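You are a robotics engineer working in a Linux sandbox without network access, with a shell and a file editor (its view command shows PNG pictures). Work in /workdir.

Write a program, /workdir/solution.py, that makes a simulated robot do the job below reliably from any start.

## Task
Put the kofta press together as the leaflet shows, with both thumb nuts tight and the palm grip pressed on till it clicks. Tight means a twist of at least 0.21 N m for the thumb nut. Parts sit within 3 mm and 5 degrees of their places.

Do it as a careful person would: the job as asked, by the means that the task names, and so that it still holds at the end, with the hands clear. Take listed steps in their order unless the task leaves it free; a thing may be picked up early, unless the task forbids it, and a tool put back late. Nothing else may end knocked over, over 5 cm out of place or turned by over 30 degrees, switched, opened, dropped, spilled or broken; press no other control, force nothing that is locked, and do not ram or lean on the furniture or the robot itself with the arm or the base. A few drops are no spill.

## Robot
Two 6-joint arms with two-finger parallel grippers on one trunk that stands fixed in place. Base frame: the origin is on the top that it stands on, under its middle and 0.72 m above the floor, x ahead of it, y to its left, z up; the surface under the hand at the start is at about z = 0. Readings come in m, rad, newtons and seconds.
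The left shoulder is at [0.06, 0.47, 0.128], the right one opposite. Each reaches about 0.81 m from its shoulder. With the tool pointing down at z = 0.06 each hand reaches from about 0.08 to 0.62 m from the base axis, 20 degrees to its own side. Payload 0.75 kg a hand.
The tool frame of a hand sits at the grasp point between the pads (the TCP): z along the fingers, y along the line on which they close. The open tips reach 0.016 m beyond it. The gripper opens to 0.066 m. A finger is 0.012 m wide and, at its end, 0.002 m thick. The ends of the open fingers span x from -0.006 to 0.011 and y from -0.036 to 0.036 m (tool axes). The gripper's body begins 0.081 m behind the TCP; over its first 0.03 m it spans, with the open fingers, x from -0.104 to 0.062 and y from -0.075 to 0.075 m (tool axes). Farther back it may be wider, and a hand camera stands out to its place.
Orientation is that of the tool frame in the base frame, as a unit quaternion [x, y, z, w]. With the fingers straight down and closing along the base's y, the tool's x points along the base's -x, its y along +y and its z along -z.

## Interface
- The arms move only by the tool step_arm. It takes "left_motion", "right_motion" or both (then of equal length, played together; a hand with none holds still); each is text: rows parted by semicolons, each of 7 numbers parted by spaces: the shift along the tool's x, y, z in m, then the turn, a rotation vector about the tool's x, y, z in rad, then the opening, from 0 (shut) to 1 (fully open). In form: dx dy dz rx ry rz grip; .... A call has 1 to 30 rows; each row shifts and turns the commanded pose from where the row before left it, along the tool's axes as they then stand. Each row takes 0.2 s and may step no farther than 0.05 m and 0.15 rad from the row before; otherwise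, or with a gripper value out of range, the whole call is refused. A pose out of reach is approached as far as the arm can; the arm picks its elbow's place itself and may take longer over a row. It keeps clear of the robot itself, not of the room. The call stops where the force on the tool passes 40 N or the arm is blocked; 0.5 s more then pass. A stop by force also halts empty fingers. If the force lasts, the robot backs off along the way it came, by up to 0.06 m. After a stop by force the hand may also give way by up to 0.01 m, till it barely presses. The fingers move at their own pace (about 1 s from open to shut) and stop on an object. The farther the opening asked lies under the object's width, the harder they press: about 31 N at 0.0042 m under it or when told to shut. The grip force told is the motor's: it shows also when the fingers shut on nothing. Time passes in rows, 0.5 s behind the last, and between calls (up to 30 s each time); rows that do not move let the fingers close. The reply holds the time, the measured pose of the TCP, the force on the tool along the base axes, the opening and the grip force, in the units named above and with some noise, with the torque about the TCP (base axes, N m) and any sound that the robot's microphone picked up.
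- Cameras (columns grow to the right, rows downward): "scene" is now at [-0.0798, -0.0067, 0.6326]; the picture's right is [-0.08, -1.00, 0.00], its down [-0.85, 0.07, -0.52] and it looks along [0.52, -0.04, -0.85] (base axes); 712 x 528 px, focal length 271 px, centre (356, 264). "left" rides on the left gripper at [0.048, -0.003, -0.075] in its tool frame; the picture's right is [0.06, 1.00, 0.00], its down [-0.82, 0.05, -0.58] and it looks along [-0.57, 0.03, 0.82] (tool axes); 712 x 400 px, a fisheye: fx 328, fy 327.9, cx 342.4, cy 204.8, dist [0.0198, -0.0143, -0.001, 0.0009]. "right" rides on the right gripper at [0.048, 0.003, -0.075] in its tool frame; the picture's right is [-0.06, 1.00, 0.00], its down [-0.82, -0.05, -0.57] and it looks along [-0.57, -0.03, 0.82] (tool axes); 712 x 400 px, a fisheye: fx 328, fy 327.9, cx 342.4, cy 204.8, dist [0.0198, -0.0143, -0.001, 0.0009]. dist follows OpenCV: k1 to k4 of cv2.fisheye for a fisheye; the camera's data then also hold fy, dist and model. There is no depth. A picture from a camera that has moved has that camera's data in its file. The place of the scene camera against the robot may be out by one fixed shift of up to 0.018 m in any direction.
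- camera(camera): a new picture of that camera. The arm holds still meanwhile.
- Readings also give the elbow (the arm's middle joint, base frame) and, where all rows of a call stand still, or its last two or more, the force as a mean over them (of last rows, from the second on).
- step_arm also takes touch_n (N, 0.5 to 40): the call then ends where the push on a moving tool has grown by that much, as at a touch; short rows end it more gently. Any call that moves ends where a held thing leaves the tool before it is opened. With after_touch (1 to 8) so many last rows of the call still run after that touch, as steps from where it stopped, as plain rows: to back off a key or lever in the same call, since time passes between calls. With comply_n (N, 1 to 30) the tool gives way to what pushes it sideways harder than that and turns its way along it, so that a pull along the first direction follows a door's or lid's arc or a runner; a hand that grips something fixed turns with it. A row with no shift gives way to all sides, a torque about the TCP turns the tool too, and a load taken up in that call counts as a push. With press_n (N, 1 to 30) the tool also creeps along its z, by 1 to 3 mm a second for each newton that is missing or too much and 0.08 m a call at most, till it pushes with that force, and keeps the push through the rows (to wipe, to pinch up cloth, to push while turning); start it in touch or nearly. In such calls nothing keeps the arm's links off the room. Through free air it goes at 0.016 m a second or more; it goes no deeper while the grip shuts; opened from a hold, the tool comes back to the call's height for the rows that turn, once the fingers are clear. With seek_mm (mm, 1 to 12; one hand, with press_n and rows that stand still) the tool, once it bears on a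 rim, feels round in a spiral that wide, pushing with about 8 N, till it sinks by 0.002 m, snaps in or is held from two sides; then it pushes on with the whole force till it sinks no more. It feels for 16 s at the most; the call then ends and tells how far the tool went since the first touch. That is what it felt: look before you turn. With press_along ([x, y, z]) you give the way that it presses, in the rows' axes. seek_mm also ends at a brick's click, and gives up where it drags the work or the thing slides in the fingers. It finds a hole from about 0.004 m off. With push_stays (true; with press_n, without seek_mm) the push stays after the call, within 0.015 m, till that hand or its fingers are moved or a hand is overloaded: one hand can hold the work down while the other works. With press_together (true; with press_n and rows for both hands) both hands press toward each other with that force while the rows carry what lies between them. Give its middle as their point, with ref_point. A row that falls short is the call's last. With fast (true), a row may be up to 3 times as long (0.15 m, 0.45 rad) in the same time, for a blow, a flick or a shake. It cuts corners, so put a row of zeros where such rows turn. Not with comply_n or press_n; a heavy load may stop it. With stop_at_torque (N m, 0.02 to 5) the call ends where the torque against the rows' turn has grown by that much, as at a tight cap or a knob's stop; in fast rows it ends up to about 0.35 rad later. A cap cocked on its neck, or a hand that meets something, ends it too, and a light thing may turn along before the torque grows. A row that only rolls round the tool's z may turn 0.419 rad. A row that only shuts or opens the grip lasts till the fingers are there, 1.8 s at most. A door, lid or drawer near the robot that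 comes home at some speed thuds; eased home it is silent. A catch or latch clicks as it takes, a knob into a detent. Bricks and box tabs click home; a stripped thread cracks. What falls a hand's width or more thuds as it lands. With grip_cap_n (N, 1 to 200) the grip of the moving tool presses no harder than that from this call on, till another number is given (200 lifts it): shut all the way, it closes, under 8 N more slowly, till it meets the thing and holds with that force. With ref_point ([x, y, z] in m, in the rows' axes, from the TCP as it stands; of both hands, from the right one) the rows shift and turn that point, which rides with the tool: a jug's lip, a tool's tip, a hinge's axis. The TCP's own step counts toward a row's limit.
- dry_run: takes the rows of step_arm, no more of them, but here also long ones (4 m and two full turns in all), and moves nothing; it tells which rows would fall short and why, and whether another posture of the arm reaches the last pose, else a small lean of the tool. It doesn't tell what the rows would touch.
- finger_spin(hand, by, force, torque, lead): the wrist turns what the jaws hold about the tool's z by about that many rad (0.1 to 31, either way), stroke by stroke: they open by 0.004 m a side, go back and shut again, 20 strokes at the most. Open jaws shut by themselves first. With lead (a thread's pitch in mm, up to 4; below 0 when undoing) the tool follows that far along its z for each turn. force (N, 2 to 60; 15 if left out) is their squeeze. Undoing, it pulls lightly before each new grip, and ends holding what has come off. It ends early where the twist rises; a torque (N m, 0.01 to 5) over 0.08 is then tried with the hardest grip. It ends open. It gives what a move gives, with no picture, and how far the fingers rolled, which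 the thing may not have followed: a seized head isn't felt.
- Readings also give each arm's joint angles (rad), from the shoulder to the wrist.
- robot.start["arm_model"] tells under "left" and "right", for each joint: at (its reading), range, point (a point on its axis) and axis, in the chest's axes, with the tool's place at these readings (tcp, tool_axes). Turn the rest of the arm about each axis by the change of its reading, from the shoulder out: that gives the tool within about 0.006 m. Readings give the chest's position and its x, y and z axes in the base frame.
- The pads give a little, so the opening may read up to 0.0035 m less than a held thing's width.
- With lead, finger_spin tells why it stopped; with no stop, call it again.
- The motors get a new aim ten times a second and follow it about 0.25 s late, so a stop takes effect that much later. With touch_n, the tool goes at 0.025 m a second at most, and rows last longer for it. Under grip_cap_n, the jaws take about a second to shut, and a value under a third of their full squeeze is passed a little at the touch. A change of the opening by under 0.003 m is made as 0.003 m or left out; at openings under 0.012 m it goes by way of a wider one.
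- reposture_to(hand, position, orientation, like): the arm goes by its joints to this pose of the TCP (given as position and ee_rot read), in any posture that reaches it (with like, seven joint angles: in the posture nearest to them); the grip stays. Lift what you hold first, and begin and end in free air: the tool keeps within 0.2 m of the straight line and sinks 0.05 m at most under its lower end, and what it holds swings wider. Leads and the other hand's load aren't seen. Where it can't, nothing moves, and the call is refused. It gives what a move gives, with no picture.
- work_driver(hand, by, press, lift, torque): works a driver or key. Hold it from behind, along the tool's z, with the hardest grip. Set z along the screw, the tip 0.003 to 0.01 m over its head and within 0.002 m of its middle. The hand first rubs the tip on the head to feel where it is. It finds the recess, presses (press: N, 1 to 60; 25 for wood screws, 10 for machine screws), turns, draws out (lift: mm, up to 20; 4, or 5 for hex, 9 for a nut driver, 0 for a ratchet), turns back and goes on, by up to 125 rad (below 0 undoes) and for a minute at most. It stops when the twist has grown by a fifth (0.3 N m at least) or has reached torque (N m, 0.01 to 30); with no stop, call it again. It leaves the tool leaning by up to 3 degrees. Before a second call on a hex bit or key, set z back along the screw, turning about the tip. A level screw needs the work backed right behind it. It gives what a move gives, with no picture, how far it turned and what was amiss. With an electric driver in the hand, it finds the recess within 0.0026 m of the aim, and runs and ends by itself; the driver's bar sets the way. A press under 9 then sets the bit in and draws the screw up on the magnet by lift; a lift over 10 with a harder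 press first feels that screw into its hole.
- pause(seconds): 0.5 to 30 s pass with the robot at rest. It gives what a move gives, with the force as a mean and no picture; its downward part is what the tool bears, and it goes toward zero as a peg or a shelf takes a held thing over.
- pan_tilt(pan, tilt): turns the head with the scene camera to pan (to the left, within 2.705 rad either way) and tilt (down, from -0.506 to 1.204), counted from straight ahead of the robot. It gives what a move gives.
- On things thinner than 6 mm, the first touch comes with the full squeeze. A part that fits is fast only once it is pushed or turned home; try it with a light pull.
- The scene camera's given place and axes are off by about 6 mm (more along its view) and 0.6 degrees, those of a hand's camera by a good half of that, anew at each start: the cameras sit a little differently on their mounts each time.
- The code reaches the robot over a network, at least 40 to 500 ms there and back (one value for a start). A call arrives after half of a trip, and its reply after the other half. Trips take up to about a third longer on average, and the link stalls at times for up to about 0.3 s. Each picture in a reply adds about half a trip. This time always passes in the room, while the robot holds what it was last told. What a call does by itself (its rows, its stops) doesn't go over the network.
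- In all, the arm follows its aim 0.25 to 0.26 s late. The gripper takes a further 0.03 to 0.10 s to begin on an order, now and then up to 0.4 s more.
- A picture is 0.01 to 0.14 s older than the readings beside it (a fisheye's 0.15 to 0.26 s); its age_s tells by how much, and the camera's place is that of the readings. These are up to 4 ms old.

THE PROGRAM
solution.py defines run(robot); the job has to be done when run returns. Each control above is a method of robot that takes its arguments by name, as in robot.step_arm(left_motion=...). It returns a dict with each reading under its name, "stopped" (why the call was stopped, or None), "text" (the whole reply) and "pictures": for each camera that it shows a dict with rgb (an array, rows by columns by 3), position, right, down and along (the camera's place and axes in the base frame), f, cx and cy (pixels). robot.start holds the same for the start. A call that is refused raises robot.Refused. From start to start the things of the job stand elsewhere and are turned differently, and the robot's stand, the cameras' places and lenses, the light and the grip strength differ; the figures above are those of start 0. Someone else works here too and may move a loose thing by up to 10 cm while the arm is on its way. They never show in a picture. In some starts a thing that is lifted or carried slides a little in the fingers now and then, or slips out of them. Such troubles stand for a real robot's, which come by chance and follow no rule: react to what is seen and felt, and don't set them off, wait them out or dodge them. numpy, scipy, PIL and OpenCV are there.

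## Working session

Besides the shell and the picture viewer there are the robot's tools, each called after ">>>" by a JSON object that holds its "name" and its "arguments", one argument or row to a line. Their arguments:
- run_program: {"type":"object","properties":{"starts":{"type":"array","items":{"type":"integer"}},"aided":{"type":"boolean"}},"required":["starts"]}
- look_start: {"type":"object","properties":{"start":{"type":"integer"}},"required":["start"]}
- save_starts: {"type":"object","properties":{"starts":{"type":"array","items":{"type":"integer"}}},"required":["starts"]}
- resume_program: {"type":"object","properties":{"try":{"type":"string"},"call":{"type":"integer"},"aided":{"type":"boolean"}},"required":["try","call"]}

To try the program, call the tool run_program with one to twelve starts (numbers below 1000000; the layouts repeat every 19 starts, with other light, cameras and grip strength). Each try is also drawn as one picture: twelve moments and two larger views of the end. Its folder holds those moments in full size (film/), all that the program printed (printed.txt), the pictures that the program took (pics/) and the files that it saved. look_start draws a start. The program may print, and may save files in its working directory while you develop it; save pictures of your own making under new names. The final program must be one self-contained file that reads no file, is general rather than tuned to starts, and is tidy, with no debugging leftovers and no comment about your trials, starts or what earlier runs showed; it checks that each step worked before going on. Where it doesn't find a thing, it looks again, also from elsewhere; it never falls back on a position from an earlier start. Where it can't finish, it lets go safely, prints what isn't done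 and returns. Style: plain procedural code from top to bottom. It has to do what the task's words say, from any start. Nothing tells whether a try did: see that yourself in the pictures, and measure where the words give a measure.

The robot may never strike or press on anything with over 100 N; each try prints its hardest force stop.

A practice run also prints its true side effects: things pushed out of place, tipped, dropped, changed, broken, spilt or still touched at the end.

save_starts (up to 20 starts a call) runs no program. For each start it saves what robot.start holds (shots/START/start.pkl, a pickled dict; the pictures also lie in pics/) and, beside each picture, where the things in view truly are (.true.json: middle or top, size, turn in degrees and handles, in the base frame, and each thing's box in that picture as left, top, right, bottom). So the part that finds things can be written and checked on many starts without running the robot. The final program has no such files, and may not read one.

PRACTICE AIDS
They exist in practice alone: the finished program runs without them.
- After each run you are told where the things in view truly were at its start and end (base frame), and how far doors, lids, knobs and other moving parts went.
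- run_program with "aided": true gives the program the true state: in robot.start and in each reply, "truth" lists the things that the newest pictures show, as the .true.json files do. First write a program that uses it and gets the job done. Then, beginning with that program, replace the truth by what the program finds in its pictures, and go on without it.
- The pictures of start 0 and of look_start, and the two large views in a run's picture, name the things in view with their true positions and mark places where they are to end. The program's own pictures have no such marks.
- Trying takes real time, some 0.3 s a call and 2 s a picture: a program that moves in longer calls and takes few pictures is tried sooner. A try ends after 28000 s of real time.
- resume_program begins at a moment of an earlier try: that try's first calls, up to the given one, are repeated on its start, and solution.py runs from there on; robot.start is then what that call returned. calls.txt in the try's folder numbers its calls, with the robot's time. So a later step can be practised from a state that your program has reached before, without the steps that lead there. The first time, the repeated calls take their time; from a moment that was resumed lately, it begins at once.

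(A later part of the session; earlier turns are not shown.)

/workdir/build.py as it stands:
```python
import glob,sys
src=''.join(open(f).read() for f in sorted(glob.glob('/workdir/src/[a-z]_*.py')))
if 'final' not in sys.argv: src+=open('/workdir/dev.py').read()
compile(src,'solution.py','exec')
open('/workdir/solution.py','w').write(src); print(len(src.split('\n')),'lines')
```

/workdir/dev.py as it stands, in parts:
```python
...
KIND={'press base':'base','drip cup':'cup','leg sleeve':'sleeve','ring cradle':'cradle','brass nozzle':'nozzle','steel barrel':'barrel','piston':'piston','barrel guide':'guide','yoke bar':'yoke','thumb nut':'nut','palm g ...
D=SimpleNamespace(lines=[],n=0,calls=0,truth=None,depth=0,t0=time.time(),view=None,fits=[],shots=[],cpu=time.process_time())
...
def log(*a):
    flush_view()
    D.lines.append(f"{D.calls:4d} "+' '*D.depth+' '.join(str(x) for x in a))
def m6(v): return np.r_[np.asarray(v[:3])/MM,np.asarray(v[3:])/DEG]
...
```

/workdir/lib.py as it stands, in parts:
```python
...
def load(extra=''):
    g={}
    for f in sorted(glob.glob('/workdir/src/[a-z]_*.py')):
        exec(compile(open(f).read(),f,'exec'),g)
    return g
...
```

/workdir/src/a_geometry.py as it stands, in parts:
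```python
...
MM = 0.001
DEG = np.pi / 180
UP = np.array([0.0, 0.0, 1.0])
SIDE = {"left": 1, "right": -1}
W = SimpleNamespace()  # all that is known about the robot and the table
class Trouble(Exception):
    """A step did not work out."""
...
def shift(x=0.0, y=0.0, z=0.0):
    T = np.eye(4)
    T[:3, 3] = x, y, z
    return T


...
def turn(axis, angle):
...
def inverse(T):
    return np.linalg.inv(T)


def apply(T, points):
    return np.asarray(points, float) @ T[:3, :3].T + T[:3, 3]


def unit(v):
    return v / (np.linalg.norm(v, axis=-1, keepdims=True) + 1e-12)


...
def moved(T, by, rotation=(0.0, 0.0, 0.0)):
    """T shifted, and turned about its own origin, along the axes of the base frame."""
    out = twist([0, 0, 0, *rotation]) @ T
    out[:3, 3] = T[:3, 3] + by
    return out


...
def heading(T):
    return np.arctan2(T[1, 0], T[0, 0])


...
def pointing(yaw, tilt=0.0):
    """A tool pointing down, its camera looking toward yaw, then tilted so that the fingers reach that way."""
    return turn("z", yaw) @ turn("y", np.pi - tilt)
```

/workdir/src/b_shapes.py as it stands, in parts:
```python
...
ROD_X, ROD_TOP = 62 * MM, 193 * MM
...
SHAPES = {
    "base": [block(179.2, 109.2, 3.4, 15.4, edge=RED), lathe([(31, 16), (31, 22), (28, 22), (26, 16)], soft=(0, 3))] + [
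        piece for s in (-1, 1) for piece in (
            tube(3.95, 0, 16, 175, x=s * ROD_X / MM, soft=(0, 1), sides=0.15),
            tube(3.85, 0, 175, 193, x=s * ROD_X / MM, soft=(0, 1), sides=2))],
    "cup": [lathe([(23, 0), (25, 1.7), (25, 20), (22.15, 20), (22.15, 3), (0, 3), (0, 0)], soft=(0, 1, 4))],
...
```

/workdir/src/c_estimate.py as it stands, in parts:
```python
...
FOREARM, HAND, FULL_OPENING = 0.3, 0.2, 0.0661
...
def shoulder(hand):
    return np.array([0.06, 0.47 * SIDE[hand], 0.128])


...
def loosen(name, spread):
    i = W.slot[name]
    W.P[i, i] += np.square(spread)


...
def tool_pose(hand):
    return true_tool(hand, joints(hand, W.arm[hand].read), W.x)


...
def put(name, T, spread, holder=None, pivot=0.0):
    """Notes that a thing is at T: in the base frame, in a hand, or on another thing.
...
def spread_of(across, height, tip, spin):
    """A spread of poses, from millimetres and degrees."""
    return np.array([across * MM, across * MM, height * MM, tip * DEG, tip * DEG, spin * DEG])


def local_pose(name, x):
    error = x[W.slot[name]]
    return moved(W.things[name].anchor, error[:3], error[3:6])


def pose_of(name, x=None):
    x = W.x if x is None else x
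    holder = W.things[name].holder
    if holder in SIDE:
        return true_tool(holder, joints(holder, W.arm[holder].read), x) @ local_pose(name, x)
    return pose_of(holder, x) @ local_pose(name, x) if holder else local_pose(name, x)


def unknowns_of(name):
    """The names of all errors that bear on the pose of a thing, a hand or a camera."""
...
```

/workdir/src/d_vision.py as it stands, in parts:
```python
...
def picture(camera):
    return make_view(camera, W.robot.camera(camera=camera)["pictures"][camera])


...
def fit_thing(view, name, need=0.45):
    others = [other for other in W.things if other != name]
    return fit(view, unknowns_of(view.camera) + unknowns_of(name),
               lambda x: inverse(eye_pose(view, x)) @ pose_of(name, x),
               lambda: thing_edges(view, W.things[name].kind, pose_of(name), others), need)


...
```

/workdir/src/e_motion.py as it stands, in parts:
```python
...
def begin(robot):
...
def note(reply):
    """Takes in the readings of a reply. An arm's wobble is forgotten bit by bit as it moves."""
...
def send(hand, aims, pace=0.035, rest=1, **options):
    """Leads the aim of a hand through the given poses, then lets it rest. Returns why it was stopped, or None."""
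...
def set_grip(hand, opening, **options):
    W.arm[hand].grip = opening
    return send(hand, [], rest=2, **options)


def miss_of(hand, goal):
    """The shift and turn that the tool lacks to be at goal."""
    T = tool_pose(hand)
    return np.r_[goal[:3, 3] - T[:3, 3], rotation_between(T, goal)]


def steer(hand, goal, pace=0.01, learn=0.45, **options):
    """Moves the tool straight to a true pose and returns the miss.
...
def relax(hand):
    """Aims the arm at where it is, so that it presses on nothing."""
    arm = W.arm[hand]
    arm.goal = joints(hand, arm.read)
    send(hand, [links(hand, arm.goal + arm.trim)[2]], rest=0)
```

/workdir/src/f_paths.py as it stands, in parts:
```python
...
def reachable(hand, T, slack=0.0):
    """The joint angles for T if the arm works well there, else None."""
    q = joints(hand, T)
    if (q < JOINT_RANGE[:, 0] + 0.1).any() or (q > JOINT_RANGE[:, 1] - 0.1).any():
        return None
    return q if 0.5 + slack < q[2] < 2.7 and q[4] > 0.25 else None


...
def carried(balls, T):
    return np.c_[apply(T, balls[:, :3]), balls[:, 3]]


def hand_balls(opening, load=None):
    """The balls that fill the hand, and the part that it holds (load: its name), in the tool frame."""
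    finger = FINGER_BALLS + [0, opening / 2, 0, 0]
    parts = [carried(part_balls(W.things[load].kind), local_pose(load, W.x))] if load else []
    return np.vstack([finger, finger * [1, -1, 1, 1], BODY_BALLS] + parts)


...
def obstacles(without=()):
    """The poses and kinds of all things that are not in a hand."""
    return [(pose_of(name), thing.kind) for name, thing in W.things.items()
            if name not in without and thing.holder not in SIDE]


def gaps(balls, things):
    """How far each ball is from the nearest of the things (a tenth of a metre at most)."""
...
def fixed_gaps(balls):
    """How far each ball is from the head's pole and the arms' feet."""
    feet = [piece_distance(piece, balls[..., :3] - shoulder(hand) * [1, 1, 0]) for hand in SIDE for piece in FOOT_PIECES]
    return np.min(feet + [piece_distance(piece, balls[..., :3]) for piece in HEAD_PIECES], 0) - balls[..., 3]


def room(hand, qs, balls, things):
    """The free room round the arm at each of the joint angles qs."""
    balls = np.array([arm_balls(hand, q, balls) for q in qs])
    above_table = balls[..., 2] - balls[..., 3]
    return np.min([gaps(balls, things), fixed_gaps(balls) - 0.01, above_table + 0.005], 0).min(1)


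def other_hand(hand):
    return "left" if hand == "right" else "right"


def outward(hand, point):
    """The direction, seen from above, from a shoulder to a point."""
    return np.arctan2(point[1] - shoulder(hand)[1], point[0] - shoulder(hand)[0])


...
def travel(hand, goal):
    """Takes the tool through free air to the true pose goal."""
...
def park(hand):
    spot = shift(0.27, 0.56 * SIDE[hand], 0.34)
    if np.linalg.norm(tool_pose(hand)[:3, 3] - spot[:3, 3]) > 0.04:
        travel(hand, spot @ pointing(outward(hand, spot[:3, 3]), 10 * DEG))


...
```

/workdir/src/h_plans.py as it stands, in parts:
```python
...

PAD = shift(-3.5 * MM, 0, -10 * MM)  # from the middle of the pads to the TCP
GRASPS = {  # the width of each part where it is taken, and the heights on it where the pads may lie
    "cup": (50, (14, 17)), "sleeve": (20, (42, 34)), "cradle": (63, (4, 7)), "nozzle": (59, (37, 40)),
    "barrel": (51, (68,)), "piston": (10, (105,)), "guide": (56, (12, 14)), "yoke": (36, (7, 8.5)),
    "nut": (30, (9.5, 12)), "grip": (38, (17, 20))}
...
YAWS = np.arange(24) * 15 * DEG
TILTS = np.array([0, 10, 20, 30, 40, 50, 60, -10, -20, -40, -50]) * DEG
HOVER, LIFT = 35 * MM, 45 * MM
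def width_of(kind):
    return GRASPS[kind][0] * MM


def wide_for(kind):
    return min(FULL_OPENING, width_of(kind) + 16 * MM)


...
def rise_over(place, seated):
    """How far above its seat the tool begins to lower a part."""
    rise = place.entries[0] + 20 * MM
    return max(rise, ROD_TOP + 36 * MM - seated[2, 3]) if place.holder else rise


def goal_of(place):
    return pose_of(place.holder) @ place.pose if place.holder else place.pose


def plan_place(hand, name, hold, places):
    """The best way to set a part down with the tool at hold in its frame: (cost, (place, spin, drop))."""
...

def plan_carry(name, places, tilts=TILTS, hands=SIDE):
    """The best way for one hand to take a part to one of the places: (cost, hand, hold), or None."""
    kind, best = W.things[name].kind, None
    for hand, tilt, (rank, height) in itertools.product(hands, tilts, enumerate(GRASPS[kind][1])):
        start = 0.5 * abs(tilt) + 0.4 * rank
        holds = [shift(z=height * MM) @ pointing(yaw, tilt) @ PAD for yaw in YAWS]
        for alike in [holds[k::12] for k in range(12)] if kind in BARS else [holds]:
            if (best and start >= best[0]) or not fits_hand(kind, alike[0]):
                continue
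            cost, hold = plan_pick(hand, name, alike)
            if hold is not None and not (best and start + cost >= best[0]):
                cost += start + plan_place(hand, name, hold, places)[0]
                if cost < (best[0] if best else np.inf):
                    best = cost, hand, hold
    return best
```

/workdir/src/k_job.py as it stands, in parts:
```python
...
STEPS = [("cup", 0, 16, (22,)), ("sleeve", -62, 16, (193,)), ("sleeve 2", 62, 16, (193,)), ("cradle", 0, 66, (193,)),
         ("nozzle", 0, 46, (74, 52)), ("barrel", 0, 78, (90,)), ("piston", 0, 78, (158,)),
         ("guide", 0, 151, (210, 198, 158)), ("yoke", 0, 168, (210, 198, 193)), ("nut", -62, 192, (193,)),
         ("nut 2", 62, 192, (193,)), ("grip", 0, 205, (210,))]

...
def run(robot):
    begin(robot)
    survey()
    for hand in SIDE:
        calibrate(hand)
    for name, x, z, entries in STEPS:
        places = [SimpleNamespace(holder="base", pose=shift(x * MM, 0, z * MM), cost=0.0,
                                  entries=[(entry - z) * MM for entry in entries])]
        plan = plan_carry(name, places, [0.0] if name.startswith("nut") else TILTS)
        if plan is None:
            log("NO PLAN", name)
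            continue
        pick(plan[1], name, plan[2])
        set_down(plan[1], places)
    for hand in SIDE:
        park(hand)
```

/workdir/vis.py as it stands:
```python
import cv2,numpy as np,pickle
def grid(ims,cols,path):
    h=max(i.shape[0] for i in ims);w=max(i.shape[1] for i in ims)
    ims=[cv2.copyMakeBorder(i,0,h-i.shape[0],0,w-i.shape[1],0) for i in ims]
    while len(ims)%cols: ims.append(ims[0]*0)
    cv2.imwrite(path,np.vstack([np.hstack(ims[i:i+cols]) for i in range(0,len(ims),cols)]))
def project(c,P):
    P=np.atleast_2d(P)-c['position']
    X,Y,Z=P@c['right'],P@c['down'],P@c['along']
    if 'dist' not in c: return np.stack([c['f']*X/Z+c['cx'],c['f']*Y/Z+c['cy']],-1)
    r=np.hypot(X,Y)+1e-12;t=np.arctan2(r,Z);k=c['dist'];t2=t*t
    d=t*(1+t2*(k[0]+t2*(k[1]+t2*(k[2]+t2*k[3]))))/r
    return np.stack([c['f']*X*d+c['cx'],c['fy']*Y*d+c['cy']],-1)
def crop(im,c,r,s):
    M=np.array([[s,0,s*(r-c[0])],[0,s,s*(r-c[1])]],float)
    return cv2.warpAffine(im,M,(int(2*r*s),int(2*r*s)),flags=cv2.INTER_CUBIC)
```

View /workdir/v/a.png

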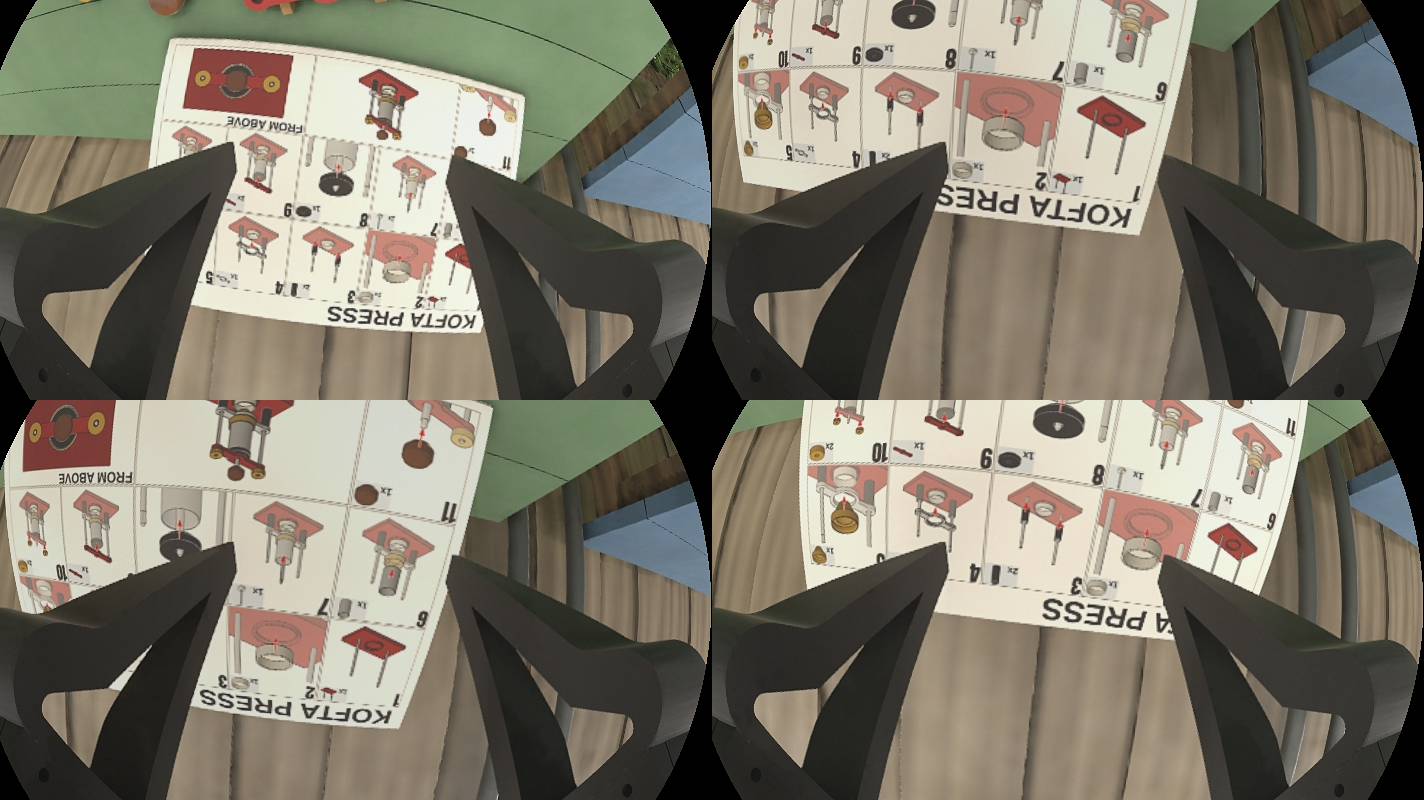

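```bash
cd /workdir && python - <<'E'
import re
p='src/h_plans.py'; s=open(p).read()
s=s.replace('"piston": (10, (105,))','"piston": (10, (93,))')
s=s.replace('''        holds = [shift(z=height * MM) @ pointing(yaw, tilt) @ PAD for yaw in YAWS]
''','''        holds = [shift(z=height * MM) @ pointing(yaw, tilt) @ pad_of(kind) for yaw in YAWS]
''')
s=s.replace('''PAD = shift(-3.5 * MM, 0, -10 * MM)  # from the middle of the pads to the TCP
''','')
s=s.replace('''def wide_for(kind):''','''def pad_of(kind):
    """From the middle of the pads to the TCP. A nut has to lie on the tool's axis."""
    return shift(0 if kind == "nut" else -3.5 * MM, 0, -10 * MM)


def wide_for(kind):''')
open(p,'w').write(s)
E
cat > src/i_skills.py <<'E'
# ---------------------------------------------------------------- picking and setting down

HOLD_SPREAD = np.array([1 * MM, 0.4 * MM, 1 * MM, 0.7 * DEG, 0.8 * DEG, 1.5 * DEG])
SLID_SPREAD = np.array([3 * MM, 0.5 * MM, 4 * MM, 2 * DEG, 6 * DEG, 3 * DEG])


def fit_held(view):
    """Measures afresh how a part sits in the fingers, in which it may have slid."""
    arm, (x, P), fits = W.arm[view.camera], (W.x, W.P), []
    for spread in (HOLD_SPREAD, SLID_SPREAD):
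        W.x, W.P = x.copy(), P.copy()
        put(arm.held, arm.seat, spread, view.camera, arm.pads)
        fits.append((fit_thing(view, arm.held) or 0, W.x, W.P))
    if fits[1][0] > max(fits[0][0] + 0.1, 0.45):
        arm.seat = local_pose(arm.held, W.x)
    else:
        W.x, W.P = fits[0][1:]


def look(hand, *names):
    """Takes a picture with a hand and fits the base, the named things and what the hand holds. Returns those found."""
    view = picture(hand)
    found = [name for name in dict.fromkeys(["base", *names]) if (fit_thing(view, name) or 0) >= 0.45]
    if W.arm[hand].held:
        fit_held(view)
    return found


def pick(hand, name, hold):
    arm, kind = W.arm[hand], W.things[name].kind
    park(other_hand(hand))
    arm.grip = FULL_OPENING

    def grasp(back=0.0):
        return pose_of(name) @ hold @ shift(z=-back)

    travel(hand, grasp(HOVER))
    loosen(name, spread_of(2, 0, 0, 1))
    if name not in look(hand, name):
        raise Trouble(f"the {name} is not where it was")
    arm.grip = wide_for(kind)
    for back in (25 * MM, 18 * MM):
        steer(hand, grasp(back))
    look(hand, name)
    for back in (14, 12, 11, 10, 9.5):
        miss = steer(hand, grasp(back * MM))
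        if abs(miss[:3] @ grasp()[:3, 1]) < 0.2 * (arm.grip - width_of(kind)):
            break
    for back in (4 * MM, 0):
        miss = steer(hand, grasp(back))
    set_grip(hand, 0)
    if abs(arm.opening - width_of(kind)) > 4 * MM:
        raise Trouble(f"the {name} is not between the fingers")
    arm.held, arm.pads = name, (hold @ inverse(pad_of(kind)))[2, 3]
    local = inverse(tool_pose(hand)) @ pose_of(name)
    arm.seat = moved(local, [0, -apply(local, UP * arm.pads)[1], 0])
    put(name, arm.seat, HOLD_SPREAD, hand, arm.pads)
    steer(hand, moved(tool_pose(hand), UP * LIFT), learn=0)
    look(hand)


def push(hand, above, most, until=lambda height: False):
    """Pushes straight down, the aim leading by up to most, till nothing gives any more. Returns the height reached."""
    lead, height, still = np.zeros(6), -miss_of(hand, above(0))[2], 0
    while still < 2 and not until(height):
        goal = above(height - 6 * MM)
        steer(hand, moved(goal, lead[:3], lead[3:]), learn=0)
        miss = miss_of(hand, goal)
        before, height = height, height - 6 * MM - miss[2]
        still = still + 1 if lead[2] <= -most and before - height < 1 * MM else 0
        lead = (lead + miss * [0.4, 0.4, 0.6, 0.4, 0.4, 0]).clip([-8 * MM, -8 * MM, -most, -0.06, -0.06, 0],
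                                                               [8 * MM, 8 * MM, 0, 0.06, 0.06, 0])
        log("push", height / MM, m6(miss), m6(lead), W.arm[hand].force)
    return height


def set_down(hand, places):
    arm = W.arm[hand]
    name = arm.held
    kind = W.things[name].kind
    way = plan_place(hand, name, inverse(local_pose(name, W.x)), places)[1]
    if way is None:
        raise Trouble(f"no way to set the {name} down")
    place, spin, drop = way

    def above(height):
        return moved(goal_of(place) @ turn("z", spin) @ inverse(local_pose(name, W.x)), UP * height)

    top = rise_over(place, above(0))
    travel(hand, above(top))
    look(hand)
    entry = place.entries[0]
    for height in np.arange(top, entry + 12 * MM, -0.04)[1:]:
        steer(hand, above(height))
    steer(hand, above(entry + 12 * MM))
    steer(hand, above(entry + 8 * MM))
    look(hand)
    for height in (6, 5, 4, 3.5, 3, 2.5, 2):
        miss = steer(hand, above(entry + height * MM))
        if np.hypot(*miss[:2]) < 0.7 * MM:
            break
    look(hand)
    height = entry
    if kind in ("piston", "grip") and place.holder:
        steer(hand, above(entry - 2 * MM), learn=0)
        push(hand, above, 25 * MM, lambda height: "click" in W.reply["text"])
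    elif kind == "nut" and place.holder:
        for h in (0, 2, 4, 6):
            steer(hand, above(entry - h * MM), learn=0)
        look(hand)
        for _ in range(14):
            r = note(W.robot.finger_spin(hand=hand, by=12, force=15, torque=0.3, lead=1.25))
            log(r["stopped"], {k: v for k, v in r.items() if "left" not in k and "right" not in k and k not in ("text", "truth")}, m6(miss_of(hand, above(0))), arm.force, r[hand + "_torque"], r[hand + "_joint angles"], arm.opening)
            arm.aim = arm.read
            view = picture(hand)
            log([t for t in D.truth if t["name"] == "thumb nut"])
            if r["stopped"]:
                break
    else:
        while height > drop:
            near = any(-8 * MM < height - e < 12 * MM for e in place.entries)
            height = max(drop, height - (4 * MM if near else 12 * MM))
            miss = steer(hand, above(height), learn=0 if near else 0.3)
            if miss[2] < -6 * MM:
                look(hand)
                down = -UP @ arm.aim[:3, :3]
                send(hand, [], rest=3, press_n=8, seek_mm=3, press_along=list(down))
                arm.aim = arm.read
                look(hand)
                miss = miss_of(hand, above(height))
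                log("after seek", m6(miss))
                if miss[2] < -4 * MM:
                    raise Trouble(f"the {name} is stuck")
                height -= miss[2]
        steer(hand, above(drop - 1.5 * MM), learn=0)
    look(hand)
    relax(hand)
    set_grip(hand, wide_for(kind))
    put(name, place.pose @ turn("z", spin), spread_of(1.5, 2, 1.5, 1), place.holder, arm.pads)
    arm.held = None
    T = tool_pose(hand)
    steer(hand, moved(T, UP * 0.03))
    look(hand, name)
    steer(hand, moved(T, UP * max(0.03, top - drop)), pace=0.02, learn=0)


E
sed -i 's/("nut", -62, 192, (193,))/("nut", -62, 176, (193,))/; s/("nut 2", 62, 192, (193,)), ("grip", 0, 205, (210,))/("nut 2", 62, 176, (193,)), ("grip", 0, 198, (210,))/' src/k_job.py
cat t5.py; python - <<'E'
import json,cv2,numpy as np,lib
ims=[]
col=dict(base=(0,0,255),cup=(200,200,200),sleeve=(0,0,0),cradle=(120,120,120),nozzle=(0,200,255),barrel=(255,100,0),piston=(255,0,255),guide=(60,60,60),yoke=(0,0,160),nut=(0,160,255),grip=(20,60,120),rest=(120,200,220),board=(120,200,220),leaflet=(0,160,0))
for s in range(19):
    im=np.full((215,340,3),255,np.uint8); k=250
    P=lambda x,y:(int(170-y*k),int(205-x*k))
    for sy in(-1,1): cv2.circle(im,P(.06,.47*sy),int(.52*k),(220,220,220),1); cv2.circle(im,P(.06,.47*sy),int(.1*k),(200,200,200),-1)
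    d=json.load(open(f'shots/{s}/pics/000_scene.true.json')); d=d if isinstance(d,list) else d['things']
    for t in sorted(d,key=lambda t:-t['size'][0]):
        n=lib.KIND[t['name']]; x,y,_=t['centre']; a=np.radians(t['yaw']); u=np.array([np.cos(a),np.sin(a)]); v=np.array([-u[1],u[0]])
        if n in('base','rest','board','leaflet','cradle','yoke'):
            w=t['size'][1] if n not in('cradle','yoke') else .02
            pts=[P(*(np.array([x,y])+i*u*t['size'][0]/2+j*v*w/2)) for i,j in((1,1),(1,-1),(-1,-1),(-1,1))]
            cv2.polylines(im,[np.array(pts)],True,col[n],1)
            if n=='base':
                for i in(-1,1): cv2.circle(im,P(*(np.array([x,y])+i*u*.062)),2,col[n],-1)
        else:
            cv2.circle(im,P(x,y),int(t['size'][0]/2*k),col[n],-1 if n in('nut','sleeve','grip') else 1); cv2.putText(im,n[:2],(P(x,y)[0]+5,P(x,y)[1]),0,.3,(0,0,0))
    cv2.putText(im,str(s),(3,15),0,.5,(0,0,0)); cv2.rectangle(im,(0,0),(339,214),(0,0,0)); ims.append(im)
import vis; vis.grid(ims,4,'v/a.png')
E
```

```text
import lib,pickle,json,time,sys
from types import SimpleNamespace as NS
g=lib.load(); globals().update(g)
s=int(sys.argv[1])
begin(NS(start=pickle.load(open(f'shots/{s}/start.pkl','rb'))))
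for t in json.load(open(f'shots/{s}/pics/000_scene.true.json'))['things']:
    k=lib.KIND[t['name']]; n=k if k not in W.things else k+' 2'
    put(n,shift(t['centre'][0],t['centre'][1],t['foot_top_z'][0])@turn('z',t['yaw']*DEG),spread_of(3,0.2,0.05,1))
for name,x,z,entries in STEPS:
    t0=time.time()
    places=[NS(holder="base",pose=shift(x*MM,0,z*MM),cost=0.0,entries=[(e-z)*MM for e in entries])]
    p=plan_carry(name,places,[0.0] if name.startswith('nut') else TILTS)
    if p: 
        c,(pl,sp,dr)=plan_place(p[1],name,p[2],places)
        print(name,round(p[0],2),p[1],'tilt',round(np.degrees(np.arccos(-p[2][2,2]))),'drop',dr,round(time.time()-t0,1),end=' | ')
    else: print(name,None,round(time.time()-t0,1),end=' | ')
    put(name,shift(x*MM,0,z*MM),np.zeros(6),'base')
print()
```

View /workdir/v/a.png

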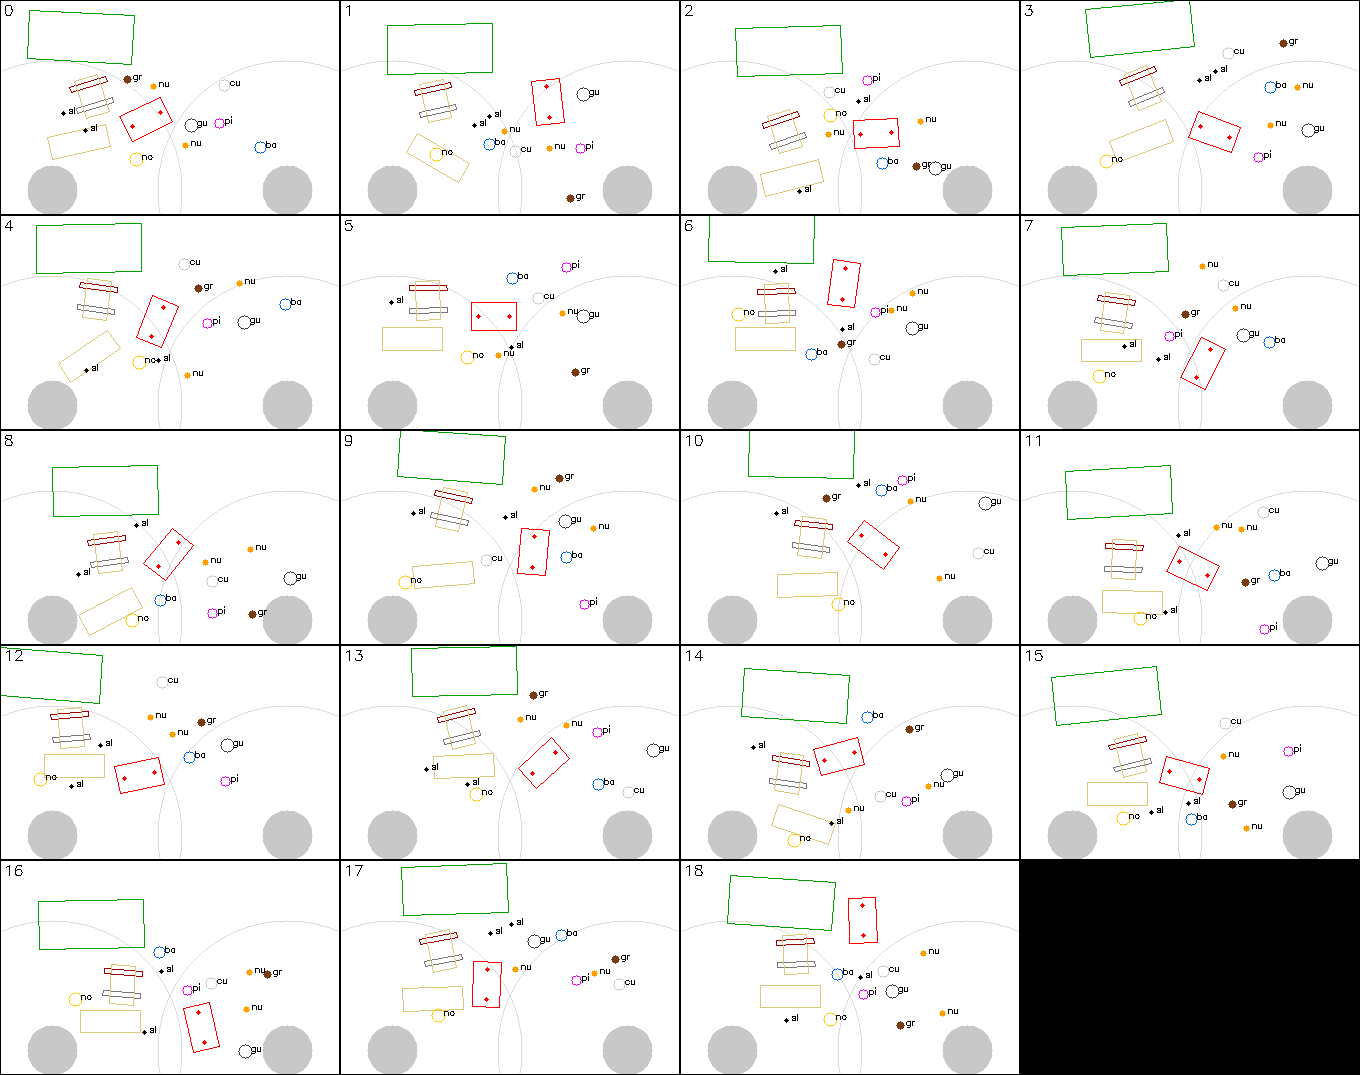

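```bash
cd /workdir && for s in 2 15 16 17; do python t5.py $s; done; python build.py
```

```text
cup None 0.8 | sleeve 0.97 right tilt 50 drop 0.0 1.5 | sleeve 2 0.68 left tilt 30 drop 0.02 2.3 | cradle None 0.9 | nozzle 0.98 right tilt 40 drop 0.0 1.2 | barrel 0.01 right tilt 0 drop 0.0 0.2 | piston 0.3 right tilt 30 drop 0.0 0.1 | guide 0.48 right tilt 10 drop 0.0 0.3 | yoke 0.75 left tilt 50 drop 0.0 0.6 | nut None 0.0 | nut 2 0.17 right tilt 0 drop 0.0 0.0 | grip 0.2 right tilt 0 drop 0.0 0.1 | 
cup 1.57 right tilt 50 drop 0.0 0.7 | sleeve 0.76 right tilt 30 drop 0.02 1.9 | sleeve 2 0.93 left tilt 30 drop 0.02 3.5 | cradle 0.95 left tilt 0 drop 0.0 1.2 | nozzle 0.72 left tilt 50 drop 0.0 0.8 | barrel 0.18 left tilt 10 drop 0.0 0.1 | piston 0.43 right tilt 30 drop 0.0 0.1 | guide 0.53 right tilt 30 drop 0.0 0.2 | yoke 0.26 left tilt 10 drop 0.0 0.3 | nut 0.37 right tilt 0 drop 0.0 0.0 | nut 2 None 0.0 | grip 0.32 left tilt 30 drop 0.0 0.1 | 
cup 0.38 right tilt 0 drop 0.0 0.9 | sleeve 0.82 right tilt 30 drop 0.02 4.4 | sleeve 2 0.91 right tilt 30 drop 0.02 4.7 | cradle None 1.1 | nozzle 1.16 left tilt 40 drop 0.0 0.5 | barrel 0.69 right tilt 30 drop 0.0 0.4 | piston 0.01 right tilt 0 drop 0.0 0.1 | guide 0.38 right tilt 10 drop 0.0 0.2 | yoke 1.24 right tilt 50 drop 0.0 0.8 | nut 0.21 right tilt 0 drop 0.0 0.0 | nut 2 0.01 right tilt 0 drop 0.0 0.0 | grip 0.01 right tilt 0 drop 0.0 0.1 | 
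cup 0.83 right tilt 40 drop 0.0 0.5 | sleeve 0.8 left tilt 30 drop 0.02 2.0 | sleeve 2 1.15 right tilt 50 drop 0.0 1.2 | cradle 0.45 left tilt 0 drop 0.0 0.6 | nozzle 0.52 left tilt 0 drop 0.0 0.6 | barrel 0.89 right tilt 50 drop 0.0 0.2 | piston 0.74 right tilt 40 drop 0.0 0.2 | guide 0.9 right tilt 50 drop 0.0 0.3 | yoke 0.15 left tilt 0 drop 0.0 0.1 | nut None 0.0 | nut 2 None 0.0 | grip 0.57 right tilt 40 drop 0.0 0.3 | 
1270 lines
```

```bash
cd /workdir && python - <<'E'
p='src/h_plans.py'; s=open(p).read()
s=s.rstrip()+'''


def tilts_for(name, places):
    """A nut is spun by the wrist, so it has to come to its rod under an upright tool."""
    return [0.0] if W.things[name].kind == "nut" and places[0].holder else TILTS


def distance_from(hand, points):
    return np.linalg.norm((np.asarray(points) - shoulder(hand))[..., :2], axis=-1)


def table_spots(name, hands, keep_off=()):
    """A few free places on the table, well apart, where the given hands can stand a part and take it again."""
    size = max(abs(piece.centre[0]) + piece.half[0] for piece in SHAPES[W.things[name].kind])
    spots = np.array([(x, y, 0.015, size) for x in np.arange(0.1, 0.54, 0.02) for y in np.arange(-0.44, 0.45, 0.02)])
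    free = np.minimum(gaps(spots, obstacles([name]) + list(keep_off)), fixed_gaps(spots) - 0.04)
    cost = 25 * (0.06 - free).clip(0) + np.where(free < 0.02, np.inf, 0)
    for hand, weight in zip(hands, (3, 8)):
        cost += weight * (np.abs(distance_from(hand, spots[:, :3]) - 0.4) - 0.06).clip(0)
    places = []
    while len(places) < 4 and cost.min() < np.inf:
        spot = spots[cost.argmin(), :2]
        places.append(SimpleNamespace(holder=None, pose=shift(*spot), cost=0.3 * cost.min(), entries=[0.0]))
        cost[np.linalg.norm(spots[:, :2] - spot, axis=1) < 0.07] = np.inf
    return places


def plan_relay(name, places, keep_off=()):
    """The best first leg for a part, to a spot on the table from where it gets to the places: (hand, hold, spot)."""
    thing, best = W.things[name], (np.inf, None)
    for first, second in itertools.product(SIDE, SIDE):
        for spot in table_spots(name, (first, second), keep_off):
            leg = plan_carry(name, [spot], [first])
            if leg and leg[0] < best[0]:
                spin = plan_place(first, name, leg[2], [spot])[1][1]
                anchor = moved(spot.pose @ turn("z", spin), -W.x[W.slot[name]][:3], -W.x[W.slot[name]][3:])
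                W.things[name] = SimpleNamespace(kind=thing.kind, anchor=anchor, holder=None)
                onward = plan_carry(name, places, [second])
                W.things[name] = thing
                cost = leg[0] + (1.5 * onward[0] if onward else 5 + distance_from(second, goal_of(places[0])[:3, 3]))
                best = min(best, (cost, (first, leg[2], spot)), key=lambda option: option[0])
    if best[1] is None:
        raise Trouble(f"no hand can take the {name}")
    return best[1]


'''
s=s.replace('def plan_carry(name, places, tilts=TILTS, hands=SIDE):','def plan_carry(name, places, hands=SIDE):').replace('itertools.product(hands, tilts, enumerate','itertools.product(hands, tilts_for(name, places), enumerate')
open(p,'w').write(s)
E
cat > src/j_drag.py <<'E'
# ---------------------------------------------------------------- bringing the base within reach

UPRIGHT_REACH = 0.51  # how far from a shoulder a tool can stand upright over a rod
TRAIL = 0.18  # pulled by a rod, the base follows like a trailer of this length
PLATE_BALLS = np.array([(x, y, 10, 15) for x in range(-75, 76, 25) for y in range(-40, 41, 20)]) * MM


def farthest_rod(T):
    """How far the worst of the rods and the middle of a base at T is from its nearer shoulder."""
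    points = apply(T, np.outer((-ROD_X, 0, ROD_X), (1, 0, 0)))
    return np.min([distance_from(hand, points) for hand in SIDE], 0).max()


def trailed(T, rod, way):
    """The poses that a base at T goes through when its rod at x = rod is moved by way."""
    poses, count = [T], int(np.linalg.norm(way) / 0.02) + 1
    for _ in range(count):
        ahead = apply(poses[-1], [rod, 0, 0]) + way / count
        line = (ahead - apply(poses[-1], [rod - np.sign(rod) * TRAIL, 0, 0])) * np.sign(rod)
        poses.append(shift(*ahead) @ turn("z", np.arctan2(line[1], line[0])) @ shift(-rod))
    return poses


def plan_tow_grasp(rod, poses, things):
    """The hand, and its hold on the base, that can lead a rod along the poses of the base: (hand, hold) or None."""
    options, balls = [], hand_balls(40 * MM)
    way = [apply(T, [rod, 0, 0]) - apply(poses[0], [rod, 0, 0]) for T in poses]
    for hand, yaw, tilt in itertools.product(SIDE, np.array([0, 20, -20, 40, -40]) * DEG, np.array([55, 65, 45]) * DEG):
        pads = apply(poses[0], [rod, 0, 48 * MM])
        tool = shift(*pads) @ pointing(outward(hand, pads) + yaw, tilt) @ pad_of("base")
        tools = [tool @ shift(z=-HOVER)] + [moved(tool, step) for step in way] + [moved(tool, way[-1]) @ shift(z=-HOVER)]
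        qs = [reachable(hand, T) for T in tools]
        if all(q is not None for q in qs):
            options.append((max(map(strain, qs)) + 0.5 * abs(yaw) + abs(tilt - 55 * DEG), hand, tool, qs))
    for _, hand, tool, qs in sorted(options, key=lambda option: option[0]):
        if room(hand, qs, balls, things).min() > 12 * MM and all(
                room(hand, [q], balls, [(T, "base")])[0] > 6 * MM for q, T in zip(qs, poses[:1] + poses + poses[-1:])):
            return hand, inverse(poses[0]) @ tool
    return None


def plan_tow():
    """The easiest pull that brings the base within reach: (rod, poses, hand, hold, the parts in the way)."""
    T, steps = pose_of("base"), np.arange(-0.3, 0.31, 0.02)
    names = [name for name in W.things if "base" not in unknowns_of(name)]
    pulls = [(rod, trailed(T, rod, np.array([x, y, 0]))) for rod in (-ROD_X, ROD_X) for x in steps for y in steps
             if 0.01 < np.hypot(x, y) < 0.3]
    pulls = [(rod, poses) for rod, poses in pulls if farthest_rod(poses[-1]) < UPRIGHT_REACH - 0.012]
    options = []
    for rod, poses in pulls:
        swept = np.array([carried(PLATE_BALLS, pose) for pose in poses])
        cost, in_the_way = 0.1 * len(poses) + 20 * max(0, farthest_rod(poses[-1]) - UPRIGHT_REACH + 0.035), []
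        for name in names:
            free = gaps(swept, [(pose_of(name), W.things[name].kind)]).min(1)
            if (free < np.minimum(free[0] - 1 * MM, 10 * MM + 1.5 * MM * np.arange(len(poses)))).any():
                in_the_way.append(name)
            cost += 1 if name in in_the_way else 15 * max(0, 0.04 - free[-1])
        if fixed_gaps(swept).min() > 0.06 and all(W.things[name].kind in GRASPS for name in in_the_way):
            options.append((cost, rod, poses, in_the_way))
    for _, rod, poses, in_the_way in sorted(options, key=lambda option: option[0]):
        grasp = plan_tow_grasp(rod, poses, obstacles(["base"] + in_the_way))
        if grasp:
            return rod, poses, *grasp, in_the_way
    raise Trouble("the base is out of reach and can't be pulled nearer")


def drag(hand, hold, rod, poses):
    """Pulls the base by a rod along the poses. The aim has to lead, for the arm gives way."""
    arm = W.arm[hand]
    way = apply(poses[-1], [rod, 0, 0]) - apply(poses[0], [rod, 0, 0])
    close_in(hand, "base", hold, 8 * MM, 40 * MM)
    start, lead = tool_pose(hand), np.zeros(6)
    try:
        for _ in range(len(poses) * 3 + 12):
            done = (tool_pose(hand) - start)[:3, 3] @ unit(way)
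            if done > np.linalg.norm(way) - 3 * MM:
                break
            goal = moved(start, unit(way) * min(done + 15 * MM, np.linalg.norm(way)))
            steer(hand, moved(goal, lead[:3], lead[3:]), learn=0)
            miss = miss_of(hand, goal)
            lead += 0.5 * (miss - np.r_[unit(way) * 3 * MM, 0, 0, 0])
            lead = lead.clip(*np.outer((-1, 1), (0.05, 0.05, 0.015, 0.15, 0.15, 0.15)))
            log("drag", round(done / MM), m6(miss), m6(lead), arm.force, arm.opening)
    finally:
        gone = (tool_pose(hand) - start)[:3, 3] * [1, 1, 0]
        put("base", trailed(pose_of("base"), rod, gone)[-1], spread_of(8, 0.2, 0.05, 5))
        relax(hand)
        set_grip(hand, 40 * MM)
    steer(hand, tool_pose(hand) @ shift(z=-HOVER), learn=0)
    look(hand)


def bring_base():
    """Sees to it that both rods can be reached from straight above, first clearing the base's way of parts."""
    for _ in range(8):
        if farthest_rod(pose_of("base")) < UPRIGHT_REACH:
            return
        rod, poses, hand, hold, in_the_way = plan_tow()
        log("tow", rod, len(poses), hand, in_the_way, poses[-1][:2, 3] / MM, heading(poses[-1]) / DEG)
        if in_the_way:
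            keep_off = [(T, "base") for T in poses + [poses[-1] @ shift(*(hold @ shift(z=-0.12))[:2, 3])]]
            name = in_the_way[0]
            ahead = SimpleNamespace(holder=None, pose=poses[-1] @ shift(z=0.15), cost=0.0, entries=[0.0])
            hand, hold, spot = plan_relay(name, [ahead], keep_off)
            pick(hand, name, hold)
            set_down(hand, [spot])
        else:
            drag(hand, hold, rod, poses)


E
python - <<'E'
p='/workdir/src/i_skills.py'; s=open(p).read()
a=s.index('def pick('); b=s.index('    arm.held, arm.pads = name')
s=s[:a]+'''def close_in(hand, name, hold, width, opening):
    """Takes the tool to hold in a thing's frame, looking on the way, and shuts the fingers on the given width."""
    arm = W.arm[hand]
    park(other_hand(hand))
    arm.grip = FULL_OPENING

    def grasp(back=0.0):
        return pose_of(name) @ hold @ shift(z=-back)

    travel(hand, grasp(HOVER))
    loosen(name, spread_of(2, 0, 0, 1))
    if name not in look(hand, name):
        raise Trouble(f"the {name} is not where it was")
    arm.grip = opening
    for back in (25 * MM, 18 * MM):
        steer(hand, grasp(back))
    look(hand, name)
    for back in (14, 12, 11, 10, 9.5):
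        miss = steer(hand, grasp(back * MM))
        if abs(miss[:3] @ grasp()[:3, 1]) < 0.2 * (opening - width):
            break
    for back in (4 * MM, 0):
        steer(hand, grasp(back))
    set_grip(hand, 0)
    if abs(arm.opening - width) > 4 * MM:
        raise Trouble(f"the {name} is not between the fingers")


def pick(hand, name, hold):
    arm, kind = W.arm[hand], W.things[name].kind
    close_in(hand, name, hold, width_of(kind), wide_for(kind))
'''+s[b:]
open(p,'w').write(s)
p='/workdir/src/k_job.py'; s=open(p).read()
a=s.index('    for name, x, z, entries in STEPS')
s=s[:a]+'''    bring_base()
    for name, x, z, entries in STEPS:
        places = [SimpleNamespace(holder="base", pose=shift(x * MM, 0, z * MM), cost=0.0,
                                  entries=[(entry - z) * MM for entry in entries])]
        for _ in range(3):
            plan = plan_carry(name, places)
            if plan:
                break
            hand, hold, spot = plan_relay(name, places)
            pick(hand, name, hold)
            set_down(hand, [spot])
        pick(plan[1], name, plan[2])
        set_down(plan[1], places)
    for hand in SIDE:
        park(hand)
'''
open(p,'w').write(s)
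E
cat > t5.py <<'E'
import lib,pickle,json,time,sys
from types import SimpleNamespace as NS
g=lib.load(); globals().update(g)
def tilt(h): return round(np.degrees(np.arccos(-h[2,2])))
for s in map(int,sys.argv[1:]):
  t0=time.time()
  begin(NS(start=pickle.load(open(f'shots/{s}/start.pkl','rb'))))
  for t in json.load(open(f'shots/{s}/pics/000_scene.true.json'))['things']:
    k=lib.KIND[t['name']]; n=k if k not in W.things else k+' 2'
    put(n,shift(t['centre'][0],t['centre'][1],t['foot_top_z'][0])@turn('z',t['yaw']*DEG),spread_of(3,0.2,0.05,1))
  print(s,end=': ')
  def relay(name,places,ko=()):
    hand,hold,spot=plan_relay(name,places,ko); spin=plan_place(hand,name,hold,[spot])[1][1]
    put(name,spot.pose@turn('z',spin),np.zeros(6)); print(f'[{name} {hand[0]}{tilt(hold)}]',end=' ')
  try:
    for _ in range(8):
        if farthest_rod(pose_of('base'))<UPRIGHT_REACH: break
        rod,poses,hand,hold,way=plan_tow()
        if way:
            relay(way[0],[NS(holder=None,pose=poses[-1]@shift(z=0.15),cost=0.0,entries=[0.0])],[(T,"base") for T in poses+[poses[-1]@shift(*(hold@shift(z=-0.12))[:2,3])]])
        else: put('base',poses[-1],np.zeros(6)); print('TOW',hand[0],len(poses)*2-2,poses[-1][:2,3].round(2),end=' ')
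    for name,x,z,entries in STEPS:
        places=[NS(holder="base",pose=shift(x*MM,0,z*MM),cost=0.0,entries=[(e-z)*MM for e in entries])]
        for _ in range(3):
            p=plan_carry(name,places)
            if p: break
            relay(name,places)
        print(name[:2],f'{p[1][0]}{tilt(p[2])}:{p[0]:.1f}' if p else 'NONE',end=' ')
        put(name,shift(x*MM,0,z*MM),np.zeros(6),'base')
  except Trouble as e: print('TROUBLE',e,end='')
  print(f' {time.time()-t0:.0f}s',flush=True)
E
export OMP_NUM_THREADS=1; (python t5.py 0 1 2 3 4 5 6 7 8 9 > a.txt 2>&1 & python t5.py 10 11 12 13 14 15 16 17 18 > b.txt 2>&1; wait); cat a.txt b.txt
```

```text
0: TOW r 6 [0.31 0.14] [cup r0] cu l0:0.4 sl l50:0.8 sl l50:0.7 cr l0:0.4 no l0:0.4 ba r50:0.8 pi l50:1.0 gu l20:0.2 yo l0:0.1 nu l0:0.7 nu l0:0.3 gr l10:0.2  19s
1: TOW l 6 [ 0.37 -0.17] cu r0:0.4 sl r50:1.0 sl r30:0.8 [cradle l0] cr r0:0.8 no l60:1.4 ba r20:0.2 pi r0:0.1 gu r0:0.0 [yoke l10] yo r0:0.1 nu r0:0.2 nu r0:0.1 gr r0:0.2  40s
2: [cup l20] cu r0:0.4 sl r50:1.0 sl l30:0.7 [cradle l0] [cradle l0] [cradle l0] cr NONE no r40:1.0 ba r0:0.0 pi r30:0.3 gu r10:0.5 yo l50:0.7 [nut l0] nu r0:0.0 nu r0:0.2 gr r0:0.2  45s
3: cu r40:0.9 sl r30:0.8 sl r30:0.7 [cradle l0] [cradle l0] [cradle l0] cr NONE no l50:0.9 ba r0:0.0 pi r0:0.1 gu r0:0.2 yo l50:1.0 nu r0:0.0 nu r0:0.4 gr r20:0.2  35s
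4: [nozzle l0] TOW r 12 [0.35 0.12] cu r50:1.4 sl l30:1.0 sl l50:0.8 cr l0:0.4 no l0:0.4 ba r60:1.0 pi l50:0.9 gu r50:1.3 yo l10:0.4 nu l0:0.2 [nut 2 r0] nu l0:0.3 gr r50:0.8  15s
5: TOW r 12 [0.37 0.13] [cup r10] cu l0:0.4 sl l50:0.8 sl l30:0.9 cr l0:0.4 no l0:0.4 ba r50:0.9 pi r50:1.2 gu r50:1.0 yo l0:0.1 nu l0:0.1 [nut 2 r0] nu l0:0.1 gr r50:1.0  17s
6: [sleeve l0] [barrel l0] [grip l0] TOW l 30 [0.26 0.11] cu l40:1.0 sl l30:0.9 sl l50:1.0 cr l0:0.4 no l0:0.4 ba l0:0.0 pi l40:0.7 gu r40:0.7 yo l0:0.1 [nut r0] nu l0:0.0 [nut 2 r0] nu l0:0.0 gr l0:0.0  24s
7: cu r0:1.3 sl l50:0.8 sl r30:0.8 cr l10:1.8 no l40:1.0 ba r0:0.0 pi r30:0.3 gu r0:0.0 yo l50:0.9 nu r0:0.0 [nut 2 r40] nu r0:0.0 gr r20:0.2  10s
8: TOW r 24 [ 0.44 -0.18] cu r0:0.5 [sleeve l0] sl r50:0.9 sl r50:1.1 [cradle l0] cr r0:0.9 no r40:1.8 ba r0:0.1 pi r10:0.2 gu r20:0.5 [yoke l0] yo r10:0.2 nu r0:0.1 nu r0:0.2 TROUBLE no hand can take the grip 58s
9: cu l40:1.1 sl l50:1.1 sl r30:0.8 [cradle l0] cr r0:0.8 no l50:0.8 ba r0:0.0 pi r10:0.3 gu r10:0.1 yo l40:1.2 [nut r30] nu r0:0.4 nu r0:0.0 gr r30:0.3  25s
10: TOW l 8 [ 0.31 -0.14] cu r0:0.4 sl l50:1.3 sl l50:1.4 [cradle l0] [cradle l0] [cradle l0] cr NONE no r0:0.4 ba r30:0.4 pi r30:0.3 gu r0:0.0 [yoke r50] yo r0:0.0 nu r0:0.0 nu r0:0.4 gr l50:0.8  55s
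11: cu r0:0.9 sl l30:0.9 sl r30:0.7 cr l10:1.4 no l50:0.7 ba r10:0.3 pi r20:0.4 gu r20:0.4 yo l10:0.5 nu r0:0.0 [nut 2 r0] nu l0:0.2 gr r20:0.4  14s
12: TROUBLE no hand can take the cup 1s
13: cu r0:0.8 sl r40:1.3 sl l50:0.8 [cradle l0] cr r0:0.8 no r40:1.4 ba r0:0.1 pi r10:0.1 gu r0:0.0 yo l50:1.1 nu r0:0.0 [nut 2 r20] nu r0:0.0 gr r40:0.5  27s
14: TOW r 22 [ 0.34 -0.16] cu r0:0.4 [sleeve l10] sl r50:0.8 sl r30:0.9 [cradle l0] cr r0:0.8 [nozzle l0] no r0:0.4 ba r30:0.5 pi r0:0.0 gu r0:0.1 yo l50:1.1 nu r0:0.1 nu r0:0.0 gr r0:0.0  68s
15: cu r50:1.6 sl r30:0.8 sl l30:0.9 cr l0:1.0 no l50:0.7 ba l10:0.2 pi r30:0.4 gu r30:0.5 yo l10:0.3 nu r0:0.4 [nut 2 r10] nu l0:0.0 gr l30:0.3  12s
16: cu r0:0.4 sl r30:0.8 sl r30:0.9 [cradle l0] cr r0:0.9 no l40:1.2 ba r30:0.7 pi r0:0.0 gu r10:0.4 yo r50:1.2 nu r0:0.2 nu r0:0.0 gr r0:0.0  30s
17: cu r40:0.8 sl l30:0.8 sl r50:1.1 cr l0:0.4 no l0:0.5 ba r50:0.9 pi r40:0.7 gu r50:0.9 yo l0:0.1 [nut r0] nu l0:0.0 [nut 2 r10] nu l0:0.4 gr r40:0.6  11s
18: [nut 2 r0] TOW r 30 [ 0.45 -0.28] cu r0:0.4 sl r50:1.2 sl r30:0.9 [cradle l0] [cradle l0] [cradle l0] cr NONE no r10:0.5 ba r20:0.3 pi r0:0.1 gu r0:0.0 [yoke l10] yo r0:0.0 nu r0:0.4 nu r0:0.3 gr r0:0.0  53s
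```

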